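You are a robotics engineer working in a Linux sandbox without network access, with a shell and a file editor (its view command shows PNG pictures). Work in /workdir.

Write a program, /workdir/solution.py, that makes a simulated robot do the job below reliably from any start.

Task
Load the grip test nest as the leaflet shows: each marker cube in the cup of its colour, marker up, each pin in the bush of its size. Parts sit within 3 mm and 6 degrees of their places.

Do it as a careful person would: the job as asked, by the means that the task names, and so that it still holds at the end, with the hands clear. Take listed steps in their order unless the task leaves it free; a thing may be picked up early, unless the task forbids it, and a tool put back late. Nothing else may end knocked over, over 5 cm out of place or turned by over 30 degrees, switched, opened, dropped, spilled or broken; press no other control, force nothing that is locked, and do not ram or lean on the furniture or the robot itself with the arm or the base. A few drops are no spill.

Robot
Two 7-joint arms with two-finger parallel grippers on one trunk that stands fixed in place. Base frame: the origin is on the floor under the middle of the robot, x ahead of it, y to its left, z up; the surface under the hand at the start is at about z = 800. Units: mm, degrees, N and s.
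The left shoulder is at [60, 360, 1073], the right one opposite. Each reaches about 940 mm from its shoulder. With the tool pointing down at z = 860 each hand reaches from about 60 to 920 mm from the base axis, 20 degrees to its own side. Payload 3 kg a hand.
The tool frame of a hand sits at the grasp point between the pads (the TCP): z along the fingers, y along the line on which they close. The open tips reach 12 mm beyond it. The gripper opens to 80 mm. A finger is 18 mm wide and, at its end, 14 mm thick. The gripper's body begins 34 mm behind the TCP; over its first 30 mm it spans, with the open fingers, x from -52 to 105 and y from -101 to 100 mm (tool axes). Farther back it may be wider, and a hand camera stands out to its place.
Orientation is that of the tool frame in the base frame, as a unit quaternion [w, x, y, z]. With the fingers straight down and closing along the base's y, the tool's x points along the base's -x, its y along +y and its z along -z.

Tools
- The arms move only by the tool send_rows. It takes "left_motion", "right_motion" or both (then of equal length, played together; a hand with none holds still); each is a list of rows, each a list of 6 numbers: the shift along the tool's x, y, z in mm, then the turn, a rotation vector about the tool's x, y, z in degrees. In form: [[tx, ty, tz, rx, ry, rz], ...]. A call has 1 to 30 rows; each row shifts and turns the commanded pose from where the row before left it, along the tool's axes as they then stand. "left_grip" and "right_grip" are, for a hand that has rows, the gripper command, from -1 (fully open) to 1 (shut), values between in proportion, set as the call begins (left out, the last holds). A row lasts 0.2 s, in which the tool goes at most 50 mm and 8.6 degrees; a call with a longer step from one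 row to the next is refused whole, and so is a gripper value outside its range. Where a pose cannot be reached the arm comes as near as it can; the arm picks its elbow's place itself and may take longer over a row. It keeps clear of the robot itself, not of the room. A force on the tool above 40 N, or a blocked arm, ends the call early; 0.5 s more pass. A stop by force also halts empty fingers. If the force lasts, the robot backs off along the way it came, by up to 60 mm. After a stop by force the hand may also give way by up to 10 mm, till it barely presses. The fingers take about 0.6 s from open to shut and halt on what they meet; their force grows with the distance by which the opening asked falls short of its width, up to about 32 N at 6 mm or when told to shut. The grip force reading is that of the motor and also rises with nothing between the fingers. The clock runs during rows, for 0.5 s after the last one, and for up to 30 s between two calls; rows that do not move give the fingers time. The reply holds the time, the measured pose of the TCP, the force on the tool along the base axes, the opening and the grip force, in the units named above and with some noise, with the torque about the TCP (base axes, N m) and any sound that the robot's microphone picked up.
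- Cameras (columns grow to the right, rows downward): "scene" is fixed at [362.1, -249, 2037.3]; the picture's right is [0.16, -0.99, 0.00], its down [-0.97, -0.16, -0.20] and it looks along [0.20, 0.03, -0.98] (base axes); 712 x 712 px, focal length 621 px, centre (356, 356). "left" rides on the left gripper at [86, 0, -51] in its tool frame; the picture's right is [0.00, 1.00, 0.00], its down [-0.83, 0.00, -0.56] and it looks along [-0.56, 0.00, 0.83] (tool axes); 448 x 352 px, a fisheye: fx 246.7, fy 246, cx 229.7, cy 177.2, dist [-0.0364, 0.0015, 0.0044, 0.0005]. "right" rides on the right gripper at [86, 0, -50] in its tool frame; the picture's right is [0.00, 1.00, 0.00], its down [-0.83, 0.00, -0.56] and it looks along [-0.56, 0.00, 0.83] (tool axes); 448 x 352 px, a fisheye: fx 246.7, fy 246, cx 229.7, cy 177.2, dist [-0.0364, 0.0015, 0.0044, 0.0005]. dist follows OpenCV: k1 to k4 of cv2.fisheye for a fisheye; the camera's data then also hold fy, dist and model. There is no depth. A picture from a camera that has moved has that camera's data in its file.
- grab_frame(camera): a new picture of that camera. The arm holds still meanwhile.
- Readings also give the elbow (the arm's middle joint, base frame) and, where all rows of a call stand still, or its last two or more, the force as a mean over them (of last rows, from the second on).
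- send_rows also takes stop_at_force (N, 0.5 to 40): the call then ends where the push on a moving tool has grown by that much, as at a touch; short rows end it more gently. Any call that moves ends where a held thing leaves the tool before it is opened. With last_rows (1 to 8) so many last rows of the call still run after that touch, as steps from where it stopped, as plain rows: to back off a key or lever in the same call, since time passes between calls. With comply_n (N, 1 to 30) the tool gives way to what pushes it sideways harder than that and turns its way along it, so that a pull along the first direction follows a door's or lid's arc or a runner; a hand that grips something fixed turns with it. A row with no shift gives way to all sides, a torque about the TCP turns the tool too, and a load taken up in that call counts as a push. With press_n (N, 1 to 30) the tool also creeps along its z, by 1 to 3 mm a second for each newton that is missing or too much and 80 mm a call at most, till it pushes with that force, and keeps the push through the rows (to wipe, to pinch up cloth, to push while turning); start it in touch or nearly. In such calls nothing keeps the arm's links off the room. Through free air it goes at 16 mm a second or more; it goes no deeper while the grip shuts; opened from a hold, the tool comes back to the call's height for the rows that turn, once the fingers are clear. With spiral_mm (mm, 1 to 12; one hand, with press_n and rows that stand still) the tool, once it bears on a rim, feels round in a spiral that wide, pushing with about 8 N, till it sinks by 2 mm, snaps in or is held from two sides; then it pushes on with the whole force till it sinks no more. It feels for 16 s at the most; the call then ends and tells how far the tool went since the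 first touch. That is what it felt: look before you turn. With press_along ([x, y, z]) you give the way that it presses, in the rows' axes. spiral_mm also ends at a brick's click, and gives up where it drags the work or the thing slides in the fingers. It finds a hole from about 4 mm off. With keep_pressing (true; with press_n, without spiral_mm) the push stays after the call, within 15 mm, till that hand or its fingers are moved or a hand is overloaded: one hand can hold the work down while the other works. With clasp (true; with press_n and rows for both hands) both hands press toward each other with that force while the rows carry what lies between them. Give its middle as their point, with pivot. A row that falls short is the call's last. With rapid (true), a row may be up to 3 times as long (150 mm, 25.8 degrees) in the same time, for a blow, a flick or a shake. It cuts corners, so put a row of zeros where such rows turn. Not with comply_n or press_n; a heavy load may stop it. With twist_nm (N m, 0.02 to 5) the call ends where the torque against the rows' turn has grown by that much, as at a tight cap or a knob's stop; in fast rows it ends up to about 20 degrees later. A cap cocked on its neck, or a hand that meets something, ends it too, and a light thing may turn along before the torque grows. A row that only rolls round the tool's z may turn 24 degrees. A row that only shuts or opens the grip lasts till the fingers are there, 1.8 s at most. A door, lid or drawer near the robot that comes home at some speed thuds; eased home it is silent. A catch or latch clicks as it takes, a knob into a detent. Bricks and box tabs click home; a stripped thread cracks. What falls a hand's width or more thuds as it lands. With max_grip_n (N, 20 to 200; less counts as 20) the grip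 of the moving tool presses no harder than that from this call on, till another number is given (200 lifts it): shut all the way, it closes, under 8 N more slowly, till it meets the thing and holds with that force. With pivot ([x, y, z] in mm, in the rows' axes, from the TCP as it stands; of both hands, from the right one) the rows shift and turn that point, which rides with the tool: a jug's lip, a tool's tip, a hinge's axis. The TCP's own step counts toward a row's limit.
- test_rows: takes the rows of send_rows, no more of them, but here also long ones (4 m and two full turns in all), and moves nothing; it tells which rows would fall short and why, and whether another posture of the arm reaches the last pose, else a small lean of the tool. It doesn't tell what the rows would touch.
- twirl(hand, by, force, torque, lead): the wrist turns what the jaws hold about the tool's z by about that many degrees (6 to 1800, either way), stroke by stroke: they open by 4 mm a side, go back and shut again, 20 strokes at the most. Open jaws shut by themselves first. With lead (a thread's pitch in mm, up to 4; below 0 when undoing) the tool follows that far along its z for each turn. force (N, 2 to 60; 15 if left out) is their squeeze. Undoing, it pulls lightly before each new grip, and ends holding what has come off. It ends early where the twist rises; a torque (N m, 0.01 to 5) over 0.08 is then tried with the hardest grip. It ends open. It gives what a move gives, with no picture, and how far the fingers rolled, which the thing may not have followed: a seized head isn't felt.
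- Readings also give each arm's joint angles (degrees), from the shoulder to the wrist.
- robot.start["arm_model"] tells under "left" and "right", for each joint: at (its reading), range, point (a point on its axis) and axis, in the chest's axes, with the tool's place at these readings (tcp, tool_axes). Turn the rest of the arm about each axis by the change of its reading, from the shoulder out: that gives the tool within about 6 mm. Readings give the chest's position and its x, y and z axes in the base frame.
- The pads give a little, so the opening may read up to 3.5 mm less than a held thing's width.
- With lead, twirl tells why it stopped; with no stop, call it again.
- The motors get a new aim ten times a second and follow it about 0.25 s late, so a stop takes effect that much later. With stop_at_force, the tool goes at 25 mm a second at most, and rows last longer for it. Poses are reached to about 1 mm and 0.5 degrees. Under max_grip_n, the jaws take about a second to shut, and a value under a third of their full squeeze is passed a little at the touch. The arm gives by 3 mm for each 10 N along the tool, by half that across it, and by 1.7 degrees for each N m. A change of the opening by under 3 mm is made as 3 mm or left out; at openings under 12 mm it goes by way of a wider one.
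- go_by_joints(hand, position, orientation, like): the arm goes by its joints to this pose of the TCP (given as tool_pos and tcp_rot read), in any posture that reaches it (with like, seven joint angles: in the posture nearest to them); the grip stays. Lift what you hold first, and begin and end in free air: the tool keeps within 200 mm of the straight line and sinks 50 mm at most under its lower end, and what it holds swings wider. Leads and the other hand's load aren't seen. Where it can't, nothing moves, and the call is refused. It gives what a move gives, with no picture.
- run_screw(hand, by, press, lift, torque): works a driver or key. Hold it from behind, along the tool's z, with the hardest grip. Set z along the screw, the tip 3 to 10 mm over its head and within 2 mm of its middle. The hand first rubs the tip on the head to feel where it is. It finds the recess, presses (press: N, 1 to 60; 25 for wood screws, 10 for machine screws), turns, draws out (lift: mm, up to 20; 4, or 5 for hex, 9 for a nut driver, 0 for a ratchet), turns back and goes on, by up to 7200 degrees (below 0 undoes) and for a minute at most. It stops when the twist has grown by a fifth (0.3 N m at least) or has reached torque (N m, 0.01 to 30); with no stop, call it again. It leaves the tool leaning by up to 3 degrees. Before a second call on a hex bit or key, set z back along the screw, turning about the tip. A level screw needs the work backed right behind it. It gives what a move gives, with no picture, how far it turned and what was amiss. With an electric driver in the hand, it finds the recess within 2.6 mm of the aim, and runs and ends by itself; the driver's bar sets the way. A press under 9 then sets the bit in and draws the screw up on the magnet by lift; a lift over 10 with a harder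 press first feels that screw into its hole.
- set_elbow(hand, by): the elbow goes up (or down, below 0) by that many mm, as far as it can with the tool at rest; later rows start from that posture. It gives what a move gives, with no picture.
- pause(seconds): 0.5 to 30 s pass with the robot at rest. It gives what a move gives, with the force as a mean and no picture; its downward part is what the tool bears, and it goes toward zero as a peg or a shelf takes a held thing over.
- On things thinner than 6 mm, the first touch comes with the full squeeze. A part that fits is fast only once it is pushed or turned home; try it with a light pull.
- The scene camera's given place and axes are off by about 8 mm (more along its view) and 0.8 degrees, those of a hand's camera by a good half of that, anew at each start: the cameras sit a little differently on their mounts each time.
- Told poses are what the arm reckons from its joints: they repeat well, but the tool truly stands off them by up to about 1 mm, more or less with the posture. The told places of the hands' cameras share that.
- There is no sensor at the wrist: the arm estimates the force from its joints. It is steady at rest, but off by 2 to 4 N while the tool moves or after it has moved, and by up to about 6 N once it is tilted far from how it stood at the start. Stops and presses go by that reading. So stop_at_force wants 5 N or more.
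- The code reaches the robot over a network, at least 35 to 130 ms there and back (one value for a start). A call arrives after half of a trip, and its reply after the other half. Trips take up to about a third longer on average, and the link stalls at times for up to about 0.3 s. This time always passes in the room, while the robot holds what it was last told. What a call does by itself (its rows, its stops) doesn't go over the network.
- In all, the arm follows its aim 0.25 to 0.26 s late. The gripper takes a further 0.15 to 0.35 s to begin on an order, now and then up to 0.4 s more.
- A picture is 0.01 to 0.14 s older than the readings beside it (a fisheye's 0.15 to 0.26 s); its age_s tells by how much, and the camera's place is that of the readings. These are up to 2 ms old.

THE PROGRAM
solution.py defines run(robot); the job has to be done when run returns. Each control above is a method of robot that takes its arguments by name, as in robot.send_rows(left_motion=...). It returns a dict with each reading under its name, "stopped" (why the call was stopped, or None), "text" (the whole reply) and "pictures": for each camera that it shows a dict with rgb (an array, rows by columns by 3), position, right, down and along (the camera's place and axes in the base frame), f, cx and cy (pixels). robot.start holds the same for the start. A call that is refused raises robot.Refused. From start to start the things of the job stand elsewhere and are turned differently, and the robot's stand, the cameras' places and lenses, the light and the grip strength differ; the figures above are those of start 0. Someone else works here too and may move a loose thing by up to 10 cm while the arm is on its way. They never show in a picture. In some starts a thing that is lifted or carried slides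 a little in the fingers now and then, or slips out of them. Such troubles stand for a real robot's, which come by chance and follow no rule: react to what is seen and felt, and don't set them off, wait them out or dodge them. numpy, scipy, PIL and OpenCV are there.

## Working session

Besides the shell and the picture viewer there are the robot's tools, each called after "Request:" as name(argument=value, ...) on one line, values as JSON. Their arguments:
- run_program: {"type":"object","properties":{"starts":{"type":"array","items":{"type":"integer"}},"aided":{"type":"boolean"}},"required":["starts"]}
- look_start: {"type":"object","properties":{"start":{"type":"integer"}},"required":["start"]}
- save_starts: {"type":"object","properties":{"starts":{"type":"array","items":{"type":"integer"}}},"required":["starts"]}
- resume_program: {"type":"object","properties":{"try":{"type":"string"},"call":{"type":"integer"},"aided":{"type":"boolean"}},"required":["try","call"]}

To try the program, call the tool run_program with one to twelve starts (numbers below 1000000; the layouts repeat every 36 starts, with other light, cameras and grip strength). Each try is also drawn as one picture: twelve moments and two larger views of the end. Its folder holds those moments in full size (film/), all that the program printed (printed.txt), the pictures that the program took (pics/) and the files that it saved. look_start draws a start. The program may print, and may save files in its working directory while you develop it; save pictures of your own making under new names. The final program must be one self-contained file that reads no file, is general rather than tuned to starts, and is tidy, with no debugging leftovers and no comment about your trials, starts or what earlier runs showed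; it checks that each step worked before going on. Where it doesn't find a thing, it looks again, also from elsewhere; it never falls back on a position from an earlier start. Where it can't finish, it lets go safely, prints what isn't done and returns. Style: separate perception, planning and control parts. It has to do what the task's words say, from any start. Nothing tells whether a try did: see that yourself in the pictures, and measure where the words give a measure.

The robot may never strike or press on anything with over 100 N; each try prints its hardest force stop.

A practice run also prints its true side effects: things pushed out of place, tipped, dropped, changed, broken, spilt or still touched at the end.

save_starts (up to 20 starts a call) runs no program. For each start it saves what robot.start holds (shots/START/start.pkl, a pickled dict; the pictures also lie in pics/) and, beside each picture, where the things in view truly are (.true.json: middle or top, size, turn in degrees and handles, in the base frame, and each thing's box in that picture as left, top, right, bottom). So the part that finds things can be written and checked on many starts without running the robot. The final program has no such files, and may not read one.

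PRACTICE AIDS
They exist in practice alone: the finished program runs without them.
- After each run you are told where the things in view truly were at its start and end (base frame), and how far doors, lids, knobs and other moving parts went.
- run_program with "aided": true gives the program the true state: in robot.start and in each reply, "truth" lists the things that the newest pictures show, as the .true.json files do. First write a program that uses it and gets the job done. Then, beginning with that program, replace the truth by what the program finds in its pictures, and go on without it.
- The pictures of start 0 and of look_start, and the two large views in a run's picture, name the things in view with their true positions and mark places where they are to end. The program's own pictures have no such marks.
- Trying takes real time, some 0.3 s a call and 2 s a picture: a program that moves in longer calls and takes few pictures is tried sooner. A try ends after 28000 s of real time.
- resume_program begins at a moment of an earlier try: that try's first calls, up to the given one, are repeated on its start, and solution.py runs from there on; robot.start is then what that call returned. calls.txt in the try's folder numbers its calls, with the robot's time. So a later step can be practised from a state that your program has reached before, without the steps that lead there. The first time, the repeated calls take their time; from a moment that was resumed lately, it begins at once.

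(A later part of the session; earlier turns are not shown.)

```bash
cd /workdir; ./build.sh final; awk 'length>100' core.py; cat src/c_view.py src/d_detect.py
```

```text
# ======================================================================================
# Perception
# ======================================================================================


class Mount:
    """How a camera truly sits, relative to the place that is told for it."""

    def __init__(self):
        self.offset = np.eye(4)


class View:
    """One picture, balanced so that the bench is a neutral grey of 1, with its camera model."""

    def __init__(self, picture, mount, tool_from_camera=None, opening=80.0):
        axes = np.array([picture["right"], picture["down"], picture["along"]], float).T
        self.told = pose(picture["position"], Rotation.from_matrix(axes).as_matrix())
        self.mount, self.tool, self.hand = mount, None, Boxes()
        if tool_from_camera is not None:
            self.tool = self.told @ tool_from_camera
            self.hand = (PALM + fingers(opening)).grown(1.0).placed(self.tool)
        self.focal = np.array([picture["f"], picture.get("fy", picture["f"])])
        self.centre = np.array([picture["cx"], picture["cy"]])
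        self.fisheye = picture["dist"] if picture.get("model") == "fisheye" else None
        self.rgb = picture["rgb"]
        image = cv2.GaussianBlur(self.rgb.astype(np.float32), (0, 0), 0.6)
        pixels = image[::4, ::4].reshape(-1, 3)
        low, high = np.percentile(pixels.sum(1), (55, 85))
        grey = np.median(pixels[(pixels.sum(1) >= low) & (pixels.sum(1) <= high)], axis=0)
        self.image = image / np.maximum(grey, 1.0)

    @property
    def camera(self):
        return self.told @ self.mount.offset

    @property
    def eye(self):
        return pos(self.camera)

    def bend(self, angle):
        return np.polyval([*self.fisheye[::-1], 1.0], angle * angle)

    def project(self, points):
        local = (points - self.eye) @ rot(self.camera)
        if self.fisheye is None:
            return local[..., :2] / np.maximum(local[..., 2:], 1.0) * self.focal + self.centre
        radius = np.linalg.norm(local[..., :2], axis=-1, keepdims=True) + 1e-9
        angle = np.arctan2(radius, local[..., 2:])
        return local[..., :2] * angle * self.bend(angle) / radius * self.focal + self.centre

    def rays(self, pixels):
        plane = (np.asarray(pixels, float) - self.centre) / self.focal
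        radius = np.linalg.norm(plane, axis=-1, keepdims=True) + 1e-9
        angle = np.arctan(radius)
        if self.fisheye is not None:
            for _ in range(6):
                angle = radius / self.bend(angle)
        local = np.concatenate([plane * np.sin(angle) / radius, np.cos(angle)], axis=-1)
        return local @ rot(self.camera).T

    def on_level(self, pixels, z):
        """Where the rays of these pixels meet the level plane at height z."""
        rays = self.rays(pixels)
        return self.eye + rays * (z - self.eye[2]) / np.minimum(rays[..., 2:], -0.02)

    def within(self, pixels, margin=4):
        last = np.array(self.rgb.shape[1::-1]) - 1
        inside = ((pixels > margin) & (pixels < last - margin)).all(-1)
        if self.fisheye is not None:
            inside &= np.linalg.norm(pixels - self.centre, axis=-1) < 232 - margin
        return inside

    def sample(self, pixels, image=None):
        """The image at a two-dimensional array of pixels."""
        return cv2.remap(self.image if image is None else image, pixels.astype(np.float32), None,
                         cv2.INTER_LINEAR, borderMode=cv2.BORDER_CONSTANT)

    def chroma(self):
        """Hue and saturation of each pixel."""
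        a, b = np.moveaxis(self.image @ HUE_AXES.T.astype(np.float32), 2, 0)
        return np.degrees(np.arctan2(b, a)), np.hypot(a, b) / (self.image.mean(2) + 0.1)

    def likeness(self, name):
        """From 0 to 1, how much each pixel has the named thing's colour."""
        (hue, saturation), (middle, spread) = self.chroma, HUES[name]
        strong = np.clip((saturation - 0.14) / 0.16, 0.0, 1.0)
        return (strong * np.exp(-(wrap(hue - middle) / spread) ** 4)).astype(np.float32)

    def shows(self, points, others):
        """Which points are in the picture and hidden neither by the hand nor by the others."""
        return self.within(self.project(points)) & ~(self.hand + others).hide(points, self.eye)


def visible_edges(thing, place, view, others):
    own = Boxes() if thing.convex else thing.solid.grown(-0.3).placed(place)
    group = place_edges(thing.edges(transform(inverse(place), view.eye)), place)
    return pick_edges(group, view.shows(group.points, others + own))


# Edge samples matched in a picture: the model's points, the pixels found for them, the edges'
# normals in the picture, the trust in each, and how many samples were looked for.
Matches = namedtuple("Matches", "points pixels normals weights sought")


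def match_edges(view, group, window):
    """Finds each model edge in the picture, within window pixels across it."""
    if not len(group.points):
        return Matches(np.zeros((0, 3)), np.zeros((0, 2)), np.zeros((0, 2)), np.zeros(0), 0)
    pixels = view.project(group.points)
    along = unit(view.project(group.points + 0.1 * group.along) - pixels)
    normals = along[:, ::-1] * (1, -1)
    inward = view.project(group.points + 0.1 * group.inward) - pixels
    normals *= np.sign(np.sum(normals * inward, 1, keepdims=True) + 1e-12)
    steps = np.arange(-np.ceil(2 * window) - 2, np.ceil(2 * window) + 3) / 2
    track = pixels[:, None] + steps[:, None] * normals[:, None]
    profile = np.mean([view.sample(track + k * along[:, None]) for k in (-1.3, 0, 1.3)], axis=0)
    slope, steps = profile[:, 2:] - profile[:, :-2], steps[2:-2]
    response = np.where(group.contrast.any(1)[:, None],
                        np.einsum("nkc,nc->nk", slope, group.contrast),
                        np.sqrt(np.mean(slope ** 2, axis=2)))
    before, here, after = response[:, :-2], response[:, 1:-1], response[:, 2:]
    peaks = np.where((here > before) & (here >= after) & (here > 0.012), here, 0.0)
    best = (np.sqrt(peaks) * np.exp(-(steps / window) ** 2)).argmax(1)
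    rows = np.arange(len(best))
    found = peaks[rows, best] > 0
    before, here, after = before[rows, best], here[rows, best], after[rows, best]
    offset = steps[best] + 0.25 * (before - after) / np.minimum(before - 2 * here + after, -1e-9)
    return Matches(group.points[found], (pixels + offset[:, None] * normals)[found], normals[found],
                   np.minimum(here[found] / 0.05, 1.0), len(found))


def freedom(shift=30.0, lift=30.0, tilt=20.0, spin=20.0):
    """How far a fit may take a pose from its first guess, along and about the base axes."""
    return np.array([shift, shift, lift, tilt, tilt, spin])


ON_LEVEL = freedom(lift=0.05, tilt=0.01)
UPRIGHT = freedom(tilt=0.01)
TRACK = freedom(lift=1.0, tilt=0.2)
SHIFT_ONLY = freedom(tilt=0.2, spin=0.2)
ANY_WAY = freedom()
MOUNT_PLAY = np.array([4.0, 4.0, 4.0, 0.5, 0.5, 0.5])
COARSE, FINE = (8.0, 5.0, 3.0, 2.0, 1.5), (3.0, 2.0, 1.5)
PIXEL_NOISE, EDGE_BLEED = 0.5, 0.5

# A fitted pose, the share of the model's edges that the pictures confirm, and their number.
Fit = namedtuple("Fit", "pose share count")


def twist_between(a, b):
    return np.r_[pos(b) - pos(a), to_rotvec(rot(b) @ rot(a).T)]


def edge_errors(view, matches, points):
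    """The pixel errors across the edges, and their gradients with respect to the points."""
    pixels = view.project(points)
    gradient = np.stack([np.sum((view.project(points + 0.05 * axis) - pixels) * matches.normals, 1)
                         for axis in np.eye(3)], axis=1) / 0.05
    return np.sum((pixels - matches.pixels) * matches.normals, 1), gradient


def edge_equations(view, matches, points, centre, window):
    """Normal equations of the edge errors: for a twist of a thing, then of the camera's mount."""
    error, gradient = edge_errors(view, matches, points)
    about_thing = np.radians(np.cross(points - centre, gradient))
    about_eye = np.radians(np.cross(points - view.eye, gradient))
    jacobian = np.c_[gradient, about_thing, -gradient @ rot(view.told), -about_eye @ rot(view.told)]
    weight = matches.weights / (1 + (error / max(0.4, window / 3)) ** 2) / PIXEL_NOISE ** 2
    # Light and blur move all edges in or out alike, which must not count as size.
    common = weight @ jacobian / (weight.sum() + 1 / EDGE_BLEED ** 2)
    weighted = weight[:, None] * (jacobian - common)
    return weighted.T @ jacobian, -weighted.T @ error


def prior_equations(guesses, places, stiffness, mount):
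    """Normal equations that hold each pose near its guess, and the mount's offset small."""
    normals = [stiffness.copy() for _ in places] + [np.diag(MOUNT_PLAY ** -2.0)]
    offsets = [twist_between(guess, place) for (_, guess), place in zip(guesses, places)]
    offsets.append(twist_between(np.eye(4), (mount or Mount()).offset))
    right = np.concatenate([-normal @ offset for normal, offset in zip(normals, offsets)])
    for (thing, _), place, normal in zip(guesses, places, normals):
        if thing.round:  # a spin about its own axis doesn't show
            normal[3:, 3:] += 1e4 * np.outer(rot(place)[:, 2], rot(place)[:, 2])
    return block_diag(*normals), right


def match_all(things, places, views, others, window):
    """For each thing in each view: its index, the view, the matches, their points in its axes."""
    sightings = []
    for (index, thing), view in itertools.product(enumerate(things), views):
        rest = Boxes.join(t.solid.placed(p) for t, p in zip(things, places) if t is not thing)
        group = visible_edges(thing, places[index], view, others + rest)
        matches = match_edges(view, group, window)
        sightings.append((index, view, matches, transform(inverse(places[index]), matches.points)))
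    return sightings


def graded(places, sightings):
    """The fits for these poses."""
    confirmed, sought = np.zeros((2, len(places)))
    for index, view, matches, local in sightings:
        error = edge_errors(view, matches, transform(places[index], local))[0]
        error -= np.clip(np.median(error), -EDGE_BLEED, EDGE_BLEED) if len(error) else 0.0
        confirmed[index] += np.sum(np.minimum(2 * matches.weights, 1.0) * (np.abs(error) < 1.0))
        sought[index] += matches.sought
    return list(map(Fit, places, confirmed / np.maximum(sought, 1), confirmed))


def fit_together(guesses, views, others, play, windows=COARSE, mount=None, axes=np.eye(3)):
    """Fits things, given as (thing, pose) pairs, to the views; also their mount, if given.

    play is the freedom of each pose along and about the given axes.
    """
    things, places = zip(*guesses)
    whiten = np.kron(np.eye(2), axes.T) / play[:, None]
    for window in windows:
        sightings = match_all(things, places, views, others, window)
        for _ in range(3):
            normal, right = prior_equations(guesses, places, whiten.T @ whiten, mount)
            for index, view, matches, local in sightings:
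                points = transform(places[index], local)
                a, b = edge_equations(view, matches, points, pos(places[index]), window)
                unknowns = np.r_[6 * index:6 * index + 6, -6:0][:12 if mount else 6]
                normal[np.ix_(unknowns, unknowns)] += a[:len(unknowns), :len(unknowns)]
                right[unknowns] += b[:len(unknowns)]
            *steps, mount_step = np.linalg.solve(normal, right).reshape(-1, 6)
            places = [nudged(place, step) for place, step in zip(places, steps)]
            if mount:
                mount.offset = nudged(mount.offset, mount_step)
    return graded(places, sightings)


def nudged(place, twist):
    return pose(pos(place) + twist[:3], from_rotvec(twist[3:]) @ rot(place))


def fit(thing, guess, views, others, play, windows=COARSE, axes=np.eye(3)):
    return fit_together([(thing, guess)], views, others, play, windows, axes=axes)[0]


# ---- First guesses from a whole picture ----

MARKER_CONTRAST = 0.2  # between the white and the black cells, at the least


def marker_corners(view, marker):
    """The corners, in pixels, of each place where the picture shows this marker."""
    zoom = 3 if view.fisheye is None else 2
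    codes = cv2.aruco.Dictionary.getByteListFromBits(marker.bits)
    settings = cv2.aruco.DetectorParameters()
    settings.adaptiveThreshWinSizeMin, settings.adaptiveThreshWinSizeMax = 11, 51
    settings.adaptiveThreshWinSizeStep = 20
    settings.polygonalApproxAccuracyRate = 0.06
    settings.minMarkerDistanceRate = 0.02
    settings.errorCorrectionRate = 1.0
    settings.perspectiveRemoveIgnoredMarginPerCell = 0.25
    settings.perspectiveRemovePixelPerCell = 8
    detector = cv2.aruco.ArucoDetector(cv2.aruco.Dictionary(codes, len(marker.bits), 2), settings)
    grey = cv2.resize(view.rgb.min(2), None, fx=zoom, fy=zoom, interpolation=cv2.INTER_CUBIC)
    return [(corners[0] + 0.5) / zoom - 0.5 for corners in detector.detectMarkers(grey)[0]]


def rigid_match(local, seen):
    """The level pose that lays the local points on the seen ones."""
    a, b = local - local.mean(0), seen - seen.mean(0)
    yaw = np.degrees(np.arctan2(np.sum(np.cross(a, b)[:, 2]), np.sum(a[:, :2] * b[:, :2])))
    return pose(seen.mean(0) - turn(Z, yaw) @ local.mean(0), turn(Z, yaw))


def level_markers(view, marker, z):
    """Poses of the marker, taken to lie level at height z."""
    spots = [view.on_level(corners, z) for corners in marker_corners(view, marker)]
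    sides = [np.linalg.norm(spot - np.roll(spot, 1, axis=0), axis=1) for spot in spots]
    return [rigid_match(marker.corners, spot) for spot, side in zip(spots, sides)
            if np.abs(side / marker.side - 1).max() < 0.3]


def free_markers(view, marker):
    """Poses of the marker, however it lies; each sighting allows two."""
    places = []
    for corners in marker_corners(view, marker):
        rays = view.rays(corners)
        facing = pose(view.eye, turn_onto(Z, unit(rays.mean(0))))
        local = rays @ rot(facing)
        _, turns, shifts, _ = cv2.solvePnPGeneric(
            marker.corners.astype(float), np.ascontiguousarray(local[:, :2] / local[:, 2:]),
            np.eye(3), None, flags=cv2.SOLVEPNP_IPPE_SQUARE)
        places += [facing @ pose(t.ravel(), cv2.Rodrigues(r)[0]) for r, t in zip(turns, shifts)]
    return places


def level_grid(centre, reach, step, z):
    """A square of points at height z; rows run along y and columns along x."""
    steps = np.arange(-reach, reach + step / 2, step)
    return np.stack(np.broadcast_arrays(centre[0] + steps, centre[1] + steps[:, None], z), axis=-1)


def nest_guess(view, nest):
    """The pose that puts a ring of each cup's colour where that cup belongs."""
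    step, centre = 4.0, view.on_level(view.centre, TABLE_Z)
    reach = 700.0 if view.fisheye is None else 360.0
    radius = np.linalg.norm(level_grid((0, 0), 40, step, 0), axis=2)
    ring, off = (radius > 19) & (radius < 32), (radius < 12) | (radius > 36)
    kernel = (ring / ring.sum() - 0.6 * off / off.sum()).astype(np.float32)
    rings = {}
    for name, (_, _, floor, _) in nest.CUPS.items():
        grid = level_grid(centre, reach, step, floor + nest.CUP_DEPTH)
        from_above = view.sample(view.project(grid), view.likeness(name))
        rings[name] = np.clip(cv2.filter2D(from_above, -1, kernel), 0, 0.45)
    best = (-1.0, None)
    for yaw in np.arange(0.0, 360.0, 3.0):
        total = 0.0
        for name, plane in rings.items():
            dx, dy, _ = turn(Z, yaw) @ pos(nest.cup(name)) / step
            total += cv2.warpAffine(plane, np.float32([[1, 0, -dx], [0, 1, -dy]]), plane.shape)
        x, y, _ = grid[np.unravel_index(total.argmax(), total.shape)]
        best = max(best, (total.max(), flat(x, y, TABLE_Z, yaw)), key=lambda entry: entry[0])
    return best[1]


def colour_patches(view, name, z, known=Boxes()):
    """Patches of a part's colour and size, as points at height z, but not on the known solids."""
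    mask = view.likeness(name) > 0.5
    if len(known.halves) and len(rows):
        mask[rows, columns] = ~known.hide(view.on_level(np.c_[columns, rows], TABLE_Z), view.eye)
    mask = cv2.morphologyEx(mask.astype(np.uint8), cv2.MORPH_OPEN, np.ones((2, 2), np.uint8))
    count, labels = cv2.connectedComponents(mask)
    patches = []
    for label in range(1, count):
        points = view.on_level(np.argwhere(labels == label)[:, ::-1], z)
        distance = np.linalg.norm(points.mean(0) - view.eye)
        area = len(points) * (distance / view.focal[0]) ** 2
        if 120 < area < 4500 and len(points) >= 25 and (view.fisheye is None or distance < 650):
            patches.append(points)
    return sorted(patches, key=len, reverse=True)[:8]


def colour_peaks(name, spot, views):
    """The two points round and above a spot at which the views agree best on that colour."""
    points = spot + np.mgrid[-72:73:6, -72:73:6, 0:61:6].reshape(3, -1).T
    score = np.zeros(len(points), np.float32)
    for view in views:
        share = cv2.GaussianBlur(view.likeness(name), (0, 0), 9.0)
        score += np.sqrt(view.sample(view.project(points)[None], share)[0])
    first = points[score.argmax()]
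    elsewhere = np.linalg.norm((points - first)[:, :2], axis=1) > 30.0
    return [first, points[(score * elsewhere).argmax()]]


class Changes:
    """Where something of a part's size has come or gone between two pictures of the bench."""

    def __init__(self, view, earlier):
        change = view.image - earlier.image
        detail = cv2.GaussianBlur(change, (0, 0), 1.0) - cv2.GaussianBlur(change, (0, 0), 8.0)
        self.view, self.detail = view, np.abs(detail).max(2)
        self.spread = cv2.GaussianBlur(np.minimum(self.detail, 0.15), (0, 0), 5.0)
        self.grain = np.median(self.spread) + 1e-4

    def strength(self, point):
        """The change at a point, as a multiple of the pictures' grain."""
        pixel = self.view.project(point[None, None])
        return self.view.sample(pixel, self.spread)[0, 0] / self.grain

    def spots(self, z):
        """The middles of the changes as points at height z, each with its strength."""
        peaks = self.spread == cv2.dilate(self.spread, np.ones((25, 25)))
        for row, column in np.argwhere(peaks & (self.spread > 1.8 * self.grain)):
            peak, weights = self.spread[row, column], np.zeros_like(self.detail)
            near = np.s_[max(row - 20, 0):row + 21, max(column - 20, 0):column + 21]
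            weights[near] = np.clip(self.detail[near] - 0.3 * peak - self.grain, 1e-6, 0.1)
            moments = cv2.moments(weights)
            middle = np.array([moments["m10"], moments["m01"]]) / moments["m00"]
            yield self.view.on_level(middle, z), peak / self.grain


def streaky_spots(view, z):
    """Points at height z where a view shows parallel lines as long as a pin, the clearest first."""
    step = 1.5
    grid = level_grid(view.on_level(view.centre, z), 300.0, step, z)
    pixels, offsets = view.project(grid), level_grid((0, 0), Pin.HALF, step, 0.0)
    slopes = np.gradient(view.sample(pixels).mean(2), axis=(1, 0)) * view.within(pixels, 6)
    score = 0.0
    for axes in turn(Z, np.arange(0, 180, 9)):
        along, across = np.abs(np.tensordot(axes.T[:2, :2], slopes, 1))
        outline = (np.abs(offsets @ axes) < (28.0, 8.0, 1.0)).all(2)
        streaks = cv2.filter2D(np.clip(across - along, -0.06, 0.06), -1, outline / outline.sum())
        shift = np.round(54.0 * axes[1::-1, 0] / step).astype(int)
        beyond = np.maximum(np.roll(streaks, shift, (0, 1)), np.roll(streaks, -shift, (0, 1)))
        score = np.maximum(score, streaks - np.maximum(beyond, 0.0))
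    peaks = (score == cv2.dilate(score, np.ones((31, 31)))) & (score > 0.02)
    return grid[peaks][np.argsort(-score[peaks])]


def marker_contrast(cube, place, views, others):
    """How much brighter the marker's white cells are than its black ones; None if out of sight."""
    points = transform(place, cube.marker.centres + cube.HALF * Z)
    contrasts = []
    for view in views:
        facing = unit(view.eye - points.mean(0)) @ rot(place)[:, 2]
        if facing > 0.28 and view.shows(points, others).mean() > 0.6:
            values = view.sample(view.project(points)[None])[0].min(1)
            contrasts.append(values[cube.marker.white].mean() - values[~cube.marker.white].mean())
    return max(contrasts, default=None)


def with_marker(cube, place, views, others):
    """Of the 24 poses that fill the same room, the one that has the marker where it is.

    A marker that shows nowhere stays on its face if that is hidden, or else is taken to be below.
    """
    def evidence(candidate):
        contrast = marker_contrast(cube, candidate, views, others)
        if contrast is None:
            contrast = MARKER_CONTRAST - 0.02 * rot(candidate)[2, 2]
        return contrast + 0.05 * np.allclose(candidate, place)
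    return max(place @ pose(rotation=Rotation.create_group("O").as_matrix()), key=evidence)


def streakiness(pin, places, views):
    """For a pin at each pose, how clearly the views show lines that run along it and no farther."""
    along, across = np.meshgrid(np.r_[-44, -38, -28:29:4, 38, 44],
                                np.linspace(-0.85, 0.85, 9) * pin.radius)
    centres, axes, scores = pos(places)[:, None], rot(places)[:, None, :, 2], []
    for view in views:
        sides = unit(np.cross(axes, view.eye - centres))
        points = centres + along.reshape(-1, 1) * axes + across.reshape(-1, 1) * sides
        values = view.sample(view.project(points)).mean(2).reshape(-1, *along.shape)
        before, lines, after = np.split(np.diff(values, axis=1), [2, -2], axis=2)
        profile = lines.mean(2)
        going_on = np.maximum(*(np.clip(end.mean(2) * np.sign(profile), 0, np.abs(profile)).mean(1)
                                for end in (before, after)))
        breaks = np.abs(np.diff(values[..., 2:-2], axis=2)).mean((1, 2))
        scores.append(np.abs(lines).mean((1, 2)) - breaks - going_on)
    return np.mean(scores, axis=0)


def streak_guess(pin, spot, views):
    """The pose near a spot that lays a fallen pin along the clearest highlights."""
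    rng, count = np.random.default_rng(0), 6000
    headings, slopes = rng.uniform(0, 360, count), 60 * rng.random(count) ** 3
    places = pose(spot + rng.uniform((-30, -30, -12), (30, 30, 35), (count, 3)),
                  turn(Z, headings) @ turn(X, 90 - slopes))
    for scale in (4.0, 2.8, 2.0, 1.2, 0.8):
        leaders = places[np.argsort(-streakiness(pin, places, views))[:30]]
        parents, moves = np.repeat(leaders, 20, axis=0), rng.normal(0, scale, (2, 600, 3))
        children = pose(pos(parents) + moves[0], from_rotvec(2 * moves[1]) @ rot(parents))
        places = np.r_[leaders, children]
    return places[streakiness(pin, places, views).argmax()]


def block_guesses(view, block):
    """Poses of the pin block that put its coloured pins on patches of their colours.

    A single pin will only do in a hand's view, and near where the block has stood.
    """
    names, z = ("copper", "brass"), TABLE_Z + block.FLOOR + 44.0
    holes = np.array([(block.HOLES[name], 0.0, z - TABLE_Z) for name in names])
    spots = [[patch.mean(0) for patch in colour_patches(view, name, z)] for name in names]
    if block.filled.issuperset(names):
        return [rigid_match(holes, np.array([a, b])) for a, b in itertools.product(*spots)
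                if abs(np.linalg.norm(a - b) - np.ptp(holes[:, 0])) < 14]
    if view.tool is None:
        return []
    return [pose(spot, turn(Z, yaw)) @ pose(-hole) for hole, patches in zip(holes, spots)
            for spot in patches if np.linalg.norm(spot - pos(block.pose)) < 170.0
            for yaw in range(0, 360, 12)]


def fits(thing, guesses, views, others, play, keep=3, windows=COARSE, axes=np.eye(3)):
    """Tries each guess briefly and fits the likeliest in full."""
    if len(guesses) > keep:
        brief = (windows[0], 3.0)
        trials = [fit(thing, guess, views, others, play, brief, axes) for guess in guesses]
        guesses = [trial.pose for trial in sorted(trials, key=merit, reverse=True)[:keep]]
    return [fit(thing, guess, views, others, play, windows, axes) for guess in guesses]


def merit(result):
    """A fit's share of confirmed edges, lessened where few of them were in sight."""
    return 0.0 if result is None else result.share * result.count / (result.count + 6.0)


def evidence(result, thing, views):
    """A fit's merit; for a pin it also counts whether highlights run along it in some view."""
    if result is None or not isinstance(thing, Pin):
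        return merit(result)
    return merit(result) + 2.0 * max(streakiness(thing, result.pose[None], [v])[0] for v in views)


def best_of(results, thing=None, views=()):
    """The best of the fits, or None."""
    return max(results, key=lambda result: evidence(result, thing, views), default=None)
```

```bash
cd /workdir; cat src/e_world.py
```

```text
# ---- What is known about the bench ----

SURE_FIT, CLEAR_FIT, GOOD_FIT, FAIR_FIT, FAINT_FIT = 0.8, 0.72, 0.6, 0.5, 0.38  # merits
TOLERANCE = (3.0, 6.0)  # mm and degrees, of a part in its seat


def within(misfit, limits):
    return misfit[0] <= limits[0] and misfit[1] <= limits[1]


def convincing(result, thing, views, support=0.0):
    """Whether a fit can be believed; the plain shapes of pins and block also fit clutter."""
    bar = GOOD_FIT if isinstance(thing, (Pin, PinBlock)) else FAIR_FIT
    return merit(result) > FAIR_FIT and evidence(result, thing, views) + support > bar


def top_side(part, place):
    """The direction that would point straight up if the part at that pose lay level."""
    axes = rot(place).T
    if isinstance(part, Cube):
        axis = axes[np.abs(axes[:, 2]).argmax()]
    else:
        axis = axes[2] if abs(axes[2, 2]) > 0.7 else unit(Z - axes[2, 2] * axes[2])
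    return axis * np.sign(axis[2])


def on_table(place):
    return flat(*pos(place)[:2], TABLE_Z, yaw_of(place))


def over_table(part, place):
    """The height of the part's lowest point over the bench."""
    return pos(place)[2] - part.drop(place) - TABLE_Z


def levelled(part, place):
    """The pose, made exactly level if it nearly is."""
    axis = top_side(part, place)
    if angle_between(axis, Z) > 4.0:
        return place
    return pose(pos(place), turn_onto(axis, Z) @ rot(place))


class World:
    """The things on the bench, kept up to date from pictures."""

    def __init__(self):
        self.bench, self.nest, self.rack, self.block = Bench(), Nest(), Rack(), PinBlock()
        self.fixtures = [self.bench, self.nest, self.rack, self.block]
        self.parts = [Cube(name) if name in MARKERS else Pin(name) for name in ORDER]
        self.glanced = {}  # the fixtures' poses as the distant camera last had them
        for part in self.parts:
            if part.name in Rack.POCKETS:
                part.store = self.rack
            if part.name in PinBlock.HOLES:
                part.store = self.block
            self.set_holder(part, part.store)

    # Bookkeeping

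    def contents(self, holder):
        return [part for part in self.parts if part.holder is holder]

    def to_do(self):
        return [part for part in self.parts if part.holder is not self.nest]

    def solids(self, *without):
        return Boxes.join(thing.solid.placed(thing.pose) for thing in self.fixtures + self.parts
                          if thing.pose is not None and thing not in without)

    def obstacles(self, part=None):
        """All but the part; the furniture's outlines draw back from where the part lies."""
        if self.bench.pose is None:
            return TABLE + self.solids()
        furniture = self.bench.OUTLINES.placed(self.bench.pose)
        if part is not None and part.pose is not None:
            overlap = np.clip(-part.solid.gap(part.pose, furniture), 0.0, self.bench.MARGIN)
            furniture = furniture.grown(-overlap * (X + Y))
        return TABLE + self.solids(part, self.bench) + furniture

    def inland(self, points):
        """How far the points lie within the edges of the bench."""
        top = self.bench.TOP.placed(self.bench.pose)
        return (top.halves[0] - np.abs(top.local(points)[0]))[:, :2].min(1)

    def stowed(self, holder):
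        """The holder's contents, each with its pose in the holder's axes."""
        return [(part, holder.slot(part) if part.pose is None or holder.pose is None
                 else inverse(holder.pose) @ part.pose) for part in self.contents(holder)]

    def put(self, thing, place):
        """Notes a thing's pose; what it holds goes with it."""
        for part, slot in self.stowed(thing):
            self.put(part, place @ slot)
        thing.pose, thing.whereabouts = place, pos(place)

    def set_holder(self, part, holder):
        part.holder = holder
        for fixture in self.fixtures:
            fixture.filled = {held.name for held in self.contents(fixture)}

    def forget(self, part):
        part.pose = None
        self.set_holder(part, None)

    def sits_in(self, part, holder, limits=TOLERANCE):
        return within(part.misfit(part.pose, holder.seat(part)), limits)

    def at_rest(self, thing):
        """A thing's last pose, set level and to its proper height where that is known."""
        if thing in self.fixtures:
            return on_table(thing.pose)
        place = levelled(thing, thing.pose)
        height = pos(thing.holder.slot(thing))[2] if thing.holder else thing.drop(place)
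        gap = TABLE_Z + height - pos(place)[2]
        return shifted(place, gap * Z) if thing.holder or gap > -3.5 else place

    # Following things from picture to picture

    def guesses(self, thing, view):
        """Rough poses of a thing from one whole picture."""
        if isinstance(thing, Cube):
            centre = TABLE_Z + thing.HALF if thing.pose is None else pos(thing.pose)[2]
            return [shifted(marker, -thing.HALF * Z)
                    for marker in level_markers(view, thing.marker, centre + thing.HALF)]
        found = []
        if thing is self.bench:
            found = level_markers(view, thing.marker, TABLE_Z)
        if thing is self.nest:
            found = [nest_guess(view, thing)]
        if thing is self.block:
            found = block_guesses(view, thing)
        for part, slot in self.stowed(thing):
            if isinstance(part, Cube):
                top = slot @ pose(part.HALF * Z)
                markers = level_markers(view, part.marker, TABLE_Z + pos(top)[2])
                found += [marker @ inverse(top) for marker in markers]
        if thing in (self.rack, self.block) and not thing.filled:  # it may have been nudged
            found += [thing.pose @ flat(x, y, 0) for x in range(-36, 37, 12) for y in (-14, 0, 14)]
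        return [on_table(place) for place in found]

    def sighting(self, thing, views, play=TRACK):
        """The best fit of a thing, near its last pose or else anywhere; None if there is none."""
        contents = self.stowed(thing)
        model = Group(thing, contents, with_edges=thing is self.block) if contents else thing
        best = None
        if thing.pose is not None:
            others = self.solids(thing, *self.contents(thing))
            best = best_of([fit(model, self.at_rest(thing), views, others, play, windows)
                            for windows in (FINE, COARSE)], thing, views)
        if merit(best) < CLEAR_FIT or isinstance(thing, Cube):
            guesses = [guess for view in views for guess in self.guesses(thing, view)]
            edges_to_beat = best.count if merit(best) > FAIR_FIT else 0.0
            fresh = best_of([found for found in fits(model, guesses, views, Boxes(), play)
                             if found.count > edges_to_beat])
            if convincing(fresh, thing, views) and merit(fresh) > merit(best) + 0.05:
                best = fresh
        return best if merit(best) > FAINT_FIT else None

    def facing(self, thing, place, views):
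        """The pose, with a cube turned so that its marker is where the views have it."""
        if isinstance(thing, Cube):
            return with_marker(thing, place, views, self.solids(thing))
        return place

    def see(self, thing, views, play=TRACK, least=FAINT_FIT):
        """Brings a thing up to date, its holder first; False if the views don't show it."""
        if thing.holder:
            self.see(thing.holder, views, np.minimum(play, TRACK))
        found = self.sighting(thing, views, play)
        if merit(found) < least:
            return False
        self.put(thing, self.facing(thing, found.pose, views))
        if thing.holder and not self.sits_in(thing, thing.holder, (8.0, 20.0)):
            self.set_holder(thing, None)
        return True

    def glance(self, view):
        """From a distant view, notes the fixtures that are new or have clearly moved."""
        for thing in self.fixtures:
            found = self.sighting(thing, [view], ON_LEVEL)
            if convincing(found, thing, [view]):
                before = (thing.pose, self.glanced.get(thing))
                if not any(within(apart(found.pose, p), (6, 3)) for p in before if p is not None):
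                    self.put(thing, found.pose)
                self.glanced[thing] = found.pose

    def confirm(self, part, views):
        """Keeps the part for loaded only if the views show it in its seat."""
        play = freedom(lift=2.0, tilt=5.0) if isinstance(part, Cube) else ON_LEVEL
        if not (self.see(part, views, play) and self.sits_in(part, self.nest)):
            self.forget(part)

    # How the cameras sit

    def calibrate_hand(self, things, views):
        """Finds how a hand's camera sits from several views of these things, which stand level."""
        mount, lead = views[0].mount, things[0]
        mount.offset = np.eye(4)
        sightings = [self.sighting(lead, [view], UPRIGHT) for view in views]
        if None in sightings:
            return False
        # Each view has the thing off its true place by the same shift in the camera's axes.
        terms = np.concatenate([np.c_[X, Y, -rot(view.camera)] for view in views])
        height = pos(self.at_rest(lead))[2]
        seen = np.concatenate([pos(found.pose) - height * Z for found in sightings])
        solution = np.linalg.lstsq(terms, seen, rcond=None)[0]
        if np.abs(terms @ solution - seen).max() > 5.0:
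            return False
        mount.offset = pose(solution[2:])
        whole = lead.holder or lead
        self.put(whole, shifted(whole.pose, np.r_[solution[:2] - pos(lead.pose)[:2], 0.0]))
        things = [thing for thing in things if self.see(thing, views, ON_LEVEL)]
        if not things:
            return False
        guesses = [(thing, thing.pose) for thing in things]
        results = fit_together(guesses, views, self.solids(*things),
                               freedom(lift=0.3, tilt=0.05), (3.0, *FINE), mount)
        for thing, result in zip(things, results):
            self.put(thing, result.pose)
        return merit(results[0]) > FAIR_FIT

    def calibrate_scene(self, view, known):
        """Finds how the fixed camera sits from things that the hands' cameras have measured."""
        found = self.sighting(known[0], [view], ON_LEVEL)
        if found:
            error = pos(known[0].pose) - pos(found.pose)
            view.mount.offset = view.mount.offset @ pose(error @ rot(view.camera))
            fit_together([(thing, thing.pose) for thing in known], [view], Boxes(),
                         freedom(0.3, 0.3, 0.01, 0.05), COARSE, view.mount)
        for thing in self.fixtures:
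            if thing not in known:
                self.see(thing, [view], ON_LEVEL, GOOD_FIT)
        self.glanced = {}
        self.glance(view)


# ---- Finding a part that is lost ----

SEARCH_Z = TABLE_Z + 18.0  # about the middle of a part that lies loose
SINK = 6.0  # how far a fit may put a part into the bench
CLEAR_CHANGE = 3.0  # in grains
LEADS_PER_SEARCH, LEADS_PER_VIEW = 8, 3


def search_stances(part):
    """Rotations in which a loose part may have come to rest: the level ones, then leaning ones."""
    if isinstance(part, Cube):
        return [turn(Z, np.arange(0, 90, 15)),
                [turn(Z, way) @ turn(X, tilt) @ turn(Z, yaw)
                 for way in range(0, 360, 45) for tilt in (18, 36) for yaw in (0, 30, 60)]]
    return [[np.eye(3), *turn(Z, np.arange(0, 180, 15)) @ turn(X, 90)],
            [turn(Z, way) @ turn(X, tilt) for way in range(0, 360, 24) for tilt in (25, 50, 72)]]


class Search:
    """A search for one part, from a new overview and earlier ones, the latest of them first."""

    def __init__(self, world, part, overview, earlier_overviews, arms):
        self.world, self.part, self.overview, self.arms = world, part, overview, arms
        self.changes = [Changes(overview, earlier) for earlier in earlier_overviews]

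    # Where to look

    def coloured_spots(self, view):
        if self.part.name not in HUES:
            return []
        known = self.world.solids(self.part).grown(4.0)
        return [patch.mean(0) for patch in colour_patches(view, self.part.name, SEARCH_Z, known)]

    def usual_places(self):
        """Where the part was last, and where it belongs before and after the job."""
        part, holders = self.part, filter(None, (self.part.store, self.world.nest))
        slots = [pos(holder.seat(part)) for holder in holders]
        return [slots[0] if part.whereabouts is None else part.whereabouts, *slots]

    def change_at(self, point):
        """How clearly the overviews show that something has come to lie at a point.

        The earlier ones only count once the latest has led nowhere.
        """
        count = 1 if len(self.part.searched) <= LEADS_PER_SEARCH else None
        return max(changes.strength(point) for changes in self.changes[:count])

    def ruled_out(self, point):
        """Whether a point is in plain sight and unchanged; any edge may pass for a steel pin."""
        world, part = self.world, self.part
        if part.name in HUES or np.linalg.norm(self.usual_places() - point, axis=1).min() < 25.0:
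            return False
        screens = self.arms + world.solids(part, world.bench).grown(3.0)
        return self.overview.shows(point[None], screens)[0] and self.change_at(point) < CLEAR_CHANGE

    def ranked(self, leads):
        """The spots of leads, given with their strengths, on the bench and the likeliest first."""
        last, bench = self.usual_places()[0], self.world.bench

        def doubt(lead):
            spot, strength = lead
            repeats = sum(np.linalg.norm(spot - other) < 20.0 for other in self.part.searched)
            return np.linalg.norm(spot - last) / 150.0 - np.log2(strength) + 2.0 * repeats

        spots, tops = [], (bench.TOP + bench.SIDE_STAND).placed(bench.pose)
        for spot, _ in sorted(leads, key=doubt):
            fresh = all(np.linalg.norm(spot - other) > 15.0 for other in spots)
            if fresh and tops.distance(spot[None]) < 25.0:
                spots.append(spot)
        return spots

    def leads(self):
        """Spots at which the part may be, from the overviews."""
        leads = [(spot * (1, 1, 0) + SEARCH_Z * Z, 4.0) for spot in self.usual_places()]
        leads += [(spot, 6.0) for spot in self.coloured_spots(self.overview)]
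        for age, changes in enumerate(self.changes):
            for spot, strength in changes.spots(SEARCH_Z):
                if self.arms.hide(spot[None], self.overview.eye)[0]:  # they never park quite alike
                    strength /= 6.0
                leads.append((spot, min(strength, 16.0) / 6.0 ** age))
        return self.ranked(leads)[:LEADS_PER_SEARCH]

    def close_leads(self, view):
        """Spots at which the part may be, from a hand's view."""
        coloured = self.part.name in HUES
        spots = self.coloured_spots(view) if coloured else streaky_spots(view, SEARCH_Z)
        spots = itertools.filterfalse(self.ruled_out, spots)
        leads = [(spot, 1 / rank) for rank, spot in enumerate(spots, 1)]
        return self.ranked(leads)[:LEADS_PER_VIEW]

    # What a close look shows

    def dropped(self, spot, axes):
        """The part with these axes, let down at a spot till it touches."""
        heights = np.arange(TABLE_Z + 130.0, TABLE_Z, -2.0)
        places = pose(spot * (1, 1, 0) + heights[:, None] * Z, axes)
        below = TABLE + self.world.solids(self.part)
        touching = self.part.solid.clearance(places, below, 5.0) < -1.5
        return places[max(touching.argmax() - 1, 0) if touching.any() else -1]

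    def open_holes(self):
        """The part's pose in each vacant hole that is wide enough for it."""
        world, part = self.world, self.part
        return [holder.seat(pin) for holder in (world.block, world.nest)
                for pin in world.parts if isinstance(pin, Pin) and isinstance(part, Pin)
                and pin.radius >= part.radius and pin.holder is not holder]

    def could_rest(self, place):
        """Whether the part at that pose is borne by something and sunk into nothing."""
        world, part = self.world, self.part
        for hole in self.open_holes():
            offset = pos(place) - pos(hole)
            if np.hypot(*offset[:2]) < 14.0 and -4.0 < offset[2] < 26.0 and abs(place[2, 2]) > 0.85:
                return True
        height = over_table(part, place)
        if height < -SINK or part.solid.gap(place, world.solids(part, world.bench)) < -3.5:
            return False
        level = angle_between(top_side(part, place), Z) < 6.0
        return (level and height < 3.5) or part.solid.gap(place, world.solids(part)) < 4.0

    def support(self, result):
        """What a change in the overview adds to the evidence for a fit."""
        return 0.07 * np.log2(np.clip(self.change_at(pos(result.pose)) / CLEAR_CHANGE, 1.0, 4.0))

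    def credible(self, result, views):
        if self.ruled_out(pos(result.pose)):
            return False
        if merit(result) > SURE_FIT and over_table(self.part, result.pose) > -SINK:
            return True
        return (convincing(result, self.part, views, self.support(result))
                and self.could_rest(result.pose))

    def candidates(self, views, spot):
        """Credible fits of the part near a spot; the long search only if none is clear."""
        part, others = self.part, self.world.solids(self.part)

        def credible_fits(model, guesses, play=ANY_WAY, windows=COARSE):
            results = fits(model, guesses, views, others, play, 8, windows)
            return [result for result in results if self.credible(result, views)]

        spots = [spot, *(spot + 12.0 * way for way in (X, Y, -X, -Y))]
        spots += self.coloured_spots(views[0])[:2]
        if isinstance(part, Cube):
            markers = [marker for view in views for marker in free_markers(view, part.marker)]
            found = credible_fits(part, [marker @ pose(-part.HALF * Z) for marker in markers])
            body, spots = Die(part.name), spots + colour_peaks(part.name, spot, views)
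        else:
            body, streak = part, streak_guess(part, spot, views)  # highlights lie above the axis
            lowered = [shifted(streak, -depth * Z) for depth in (0.0, 1.5, 3.0, 5.0)]
            holes = [shifted(hole, lift * Z) for hole in self.open_holes() for lift in (0, 15)
                     if np.linalg.norm(pos(hole) - spot) < 72.0]
            found = credible_fits(part, [streak, *holes])
            found += credible_fits(part, lowered, SHIFT_ONLY, COARSE[1:])
        for stances in search_stances(part):
            if not any(merit(result) > CLEAR_FIT for result in found):
                guesses = [self.dropped(point, axes) for axes in stances for point in spots]
                found += credible_fits(body, guesses)
        return found

    def discover(self, views, spot):
        """Looks for the part near a spot, however it may stand, lie or lean."""
        world, part = self.world, self.part
        for holder in (world.nest, world.rack, world.block):
            if holder.solid.placed(holder.pose).distance(spot[None]) < 70.0:
                world.see(holder, views, ON_LEVEL)
        candidates = self.candidates(views, spot)
        if not candidates:
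            return False
        best = max(candidates, key=lambda found: evidence(found, part, views) + self.support(found))
        place = levelled(part, world.facing(part, best.pose, views))
        best = fit(part, place, views, world.solids(part), SHIFT_ONLY, FINE)
        if merit(best) < FAINT_FIT:
            return False
        world.put(part, best.pose)
        for holder in filter(None, (part.store, world.nest)):
            if world.sits_in(part, holder, TOLERANCE if holder is world.nest else (5.0, 6.0)):
                world.set_holder(part, holder)
        return True


# ---- A part in the fingers ----

# Its play along and about three axes: level between the pads, across them, and downward.
# A pin shows little of its distance, so the height at which it was gripped has to stand in.
STEADY = {Cube: np.array([2.0, 1.0, 2.0, 0.4, 1.5, 0.4]),
          Pin: np.array([2.0, 1.0, 0.05, 0.3, 0.03, 0.3])}
SLID = np.array([1.0, 1.0, 15.0, 0.3, 0.03, 0.3])
SWUNG = np.array([3.0, 1.0, 6.0, 0.3, 25.0, 0.3])


def clamped(part, grip):
    """A part's pose in the tool's axes once the pads have centred and squared it."""
    axes = rot(grip).T
    if isinstance(part, Cube) or part.by_its_ends(grip):
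        normal = axes[np.abs(axes[:, 1]).argmax()]
        squaring = turn_onto(normal, np.sign(normal[1]) * Y)
    else:
        squaring = turn_onto(axes[2], unit(axes[2] * (1, 0, 1)))
    return pose(pos(grip) * (1, 0, 1), squaring @ rot(grip))


def see_held(part, grip, view, others):
    """The part's pose in the tool's axes, also where it has slid or swung between the pads."""
    down = unit(-rot(view.tool)[2] * (1, 0, 1))
    axes = rot(view.tool) @ np.c_[np.cross(Y, down), Y, down]
    foot = transform(inverse(grip), pos(grip) + part.drop(view.tool @ grip) * down)
    if isinstance(part, Pin) and others.hide(transform(view.tool @ grip, [foot]), view.eye)[0]:
        return grip
    slides = [pose(a * down) for a in range(-12, 25, 4)]
    swings = [pose(a * down, turn(Y, b)) for a in (0, 6, 12) for b in range(-80, 81, 10)]
    best = fit(part, view.tool @ grip, [view], others, STEADY[type(part)], COARSE[1:], axes)
    for moves, play, lead in ((slides, SLID, 0.08), (swings, SWUNG, 0.15)):
        guesses = [view.tool @ move @ grip for move in moves]
        moved = best_of(fits(part, guesses, [view], others, play, axes=axes))
        feet = np.array([transform(at, foot) for at in (view.tool @ grip, moved.pose)])
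        rows_apart = np.ptp(view.project(feet)[:, 1])  # the pads allow no move to the side
        if (merit(moved) > max(merit(best) + lead, FAINT_FIT) and rows_apart > 3.5
                and not within(part.misfit(moved.pose, best.pose), (2.5, 5.0))):
            best = moved
    if merit(best) < FAINT_FIT:
        return grip
    if isinstance(part, Pin):  # its lower end is the one that counts
        hidden = others + BETWEEN_FINGERS.placed(view.tool)
        best = fit(part, best.pose, [view], hidden, STEADY[Pin], COARSE[1:], axes)
    return inverse(view.tool) @ best.pose
```

Request:
run_program(starts=[118,119])

```text
start 118: the program ran to its end; ended at 458 s after 258 calls; force stops 0; side effects: none; picture: runs/030_start118/film.png
truly, at the start (base frame, mm): grip test nest middle [756.0, -330.0, 827.0], turned -89.0 degrees; blue marker cube middle [807.0, -795.0, 819.0], turned -93.0 degrees; green marker cube middle [611.0, -95.0, 827.0], turned -81.0 degrees; orange marker cube middle [676.0, -84.0, 827.0], turned -81.0 degrees; red marker cube middle [601.0, -30.0, 827.0], turned -82.0 degrees; yellow marker cube middle [666.0, -19.0, 827.0], turned -82.0 degrees; copper pin middle [821.0, 161.0, 836.0], turned -95.0 degrees; steel pin middle [825.0, 203.0, 836.0], turned -95.0 degrees; brass pin middle [829.0, 244.0, 836.0], turned -95.0 degrees; chequered calibration board middle [655.0, 235.0, 807.0], turned -86.0 degrees; parts scale tare button middle [614.0, 385.0, 819.0], slid to -0.0 (shut 0.0, open 2.0); cube rack middle [644.0, -90.0, 811.0], turned -81.0 degrees; pin block middle [825.0, 203.0, 815.0], turned -95.0 degrees; parts scale middle [700.0, 440.0, 809.0], turned -90.0 degrees; blank sheet middle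 [742.0, -328.0, 800.0], its own corners [[593.0, -223.0, 800.0], [593.0, -433.0, 800.0], [890.0, -433.0, 800.0], [890.0, -223.0, 800.0]], 100% lying open
truly, at the end (base frame, mm): grip test nest middle [756.0, -330.0, 827.0], turned -89.0 degrees; blue marker cube middle [730.0, -330.0, 861.0], turned -43.0 degrees; green marker cube middle [667.0, -272.0, 831.0], turned -73.0 degrees; orange marker cube middle [670.0, -393.0, 831.0], turned -119.0 degrees; red marker cube middle [792.0, -391.0, 845.0], turned -89.0 degrees; yellow marker cube middle [789.0, -268.0, 845.0], turned -59.0 degrees; copper pin middle [857.0, -267.0, 838.0], turned -134.0 degrees; steel pin middle [858.0, -328.0, 838.0], turned -104.0 degrees; brass pin middle [860.0, -388.0, 838.0], turned -150.0 degrees
truly, parts that move: parts scale tare button slides from 0 (shut) to 2 (open) mm: -0 at the start, -0 to -0 on the way, -0 at the end; console power switch turns from -12 (shut) to 12 (open) degrees: 12 at the start, 12 to 12 on the way, 12 at the end; clear button slides from 0 (shut) to 3 (open) mm: -0 at the start, -0 to -0 on the way, -0 at the end; calibrate button slides from 0 (shut) to 3 (open) mm: -0 at the start, -0 to -0 on the way, -0 at the end; scan button slides from 0 (shut) to 3 (open) mm: -0 at the start, -0 to -0 on the way, -0 at the end; red stop button slides from 0 (shut) to 8 (open) mm: 0 at the start, 0 to 0 on the way, 0 at the end; camera dial turns from -45 (shut) to 45 (open) degrees: -45 at the start, -45 to -45 on the way, -45 at the end
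All parts are in the nest.

start 119: the program ran to its end; ended at 496 s after 266 calls; force stops 0; side effects: none; picture: runs/030_start119/film.png
truly, at the start (base frame, mm): grip test nest middle [733.0, -293.0, 827.0], turned -84.0 degrees; blue marker cube middle [807.0, -745.0, 819.0], turned -93.0 degrees; green marker cube middle [635.0, 7.0, 827.0], turned -66.0 degrees; orange marker cube middle [695.0, 34.0, 827.0], turned -66.0 degrees; red marker cube middle [608.0, 67.0, 827.0], turned -67.0 degrees; yellow marker cube middle [668.0, 94.0, 827.0], turned -67.0 degrees; copper pin middle [809.0, 264.0, 836.0], turned -112.0 degrees; steel pin middle [825.0, 303.0, 836.0], turned -112.0 degrees; brass pin middle [841.0, 342.0, 836.0], turned -112.0 degrees; chequered calibration board middle [655.0, 285.0, 807.0], turned -86.0 degrees; parts scale tare button middle [614.0, 435.0, 819.0], slid to -0.0 (shut 0.0, open 2.0); blank sheet middle [742.0, -278.0, 800.0], its own corners [[594.0, -173.0, 800.0], [594.0, -383.0, 800.0], [890.0, -383.0, 800.0], [890.0, -173.0, 800.0]], 100% lying open; pin block middle [825.0, 303.0, 815.0], turned -112.0 degrees; parts scale middle [700.0, 490.0, 809.0], turned -90.0 degrees; cube rack middle [665.0, 20.0, 811.0], turned -66.0 degrees; red stop button middle [985.0, 195.0, 870.0], slid to 0.0 (shut 0.0, open 8.0)
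truly, at the end (base frame, mm): grip test nest middle [734.0, -291.0, 827.0], turned -84.0 degrees; blue marker cube middle [709.0, -293.0, 861.0], turned -38.0 degrees; green marker cube middle [641.0, -240.0, 831.0], turned -69.0 degrees; orange marker cube middle [655.0, -361.0, 831.0], turned -114.0 degrees; red marker cube middle [776.0, -347.0, 845.0], turned -84.0 degrees; yellow marker cube middle [762.0, -226.0, 845.0], turned -53.0 degrees; copper pin middle [830.0, -220.0, 838.0], turned 156.0 degrees; steel pin middle [836.0, -279.0, 838.0], turned 171.0 degrees; brass pin middle [843.0, -339.0, 838.0], turned -159.0 degrees
truly, parts that move: parts scale tare button slides from 0 (shut) to 2 (open) mm: -0 at the start, -0 to -0 on the way, -0 at the end; red stop button slides from 0 (shut) to 8 (open) mm: 0 at the start, 0 to 0 on the way, 0 at the end; console power switch turns from -12 (shut) to 12 (open) degrees: 12 at the start, 12 to 12 on the way, 12 at the end; clear button slides from 0 (shut) to 3 (open) mm: -0 at the start, -0 to -0 on the way, -0 at the end; calibrate button slides from 0 (shut) to 3 (open) mm: -0 at the start, -0 to -0 on the way, -0 at the end; scan button slides from 0 (shut) to 3 (open) mm: -0 at the start, -0 to -0 on the way, -0 at the end
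All parts are in the nest.
```

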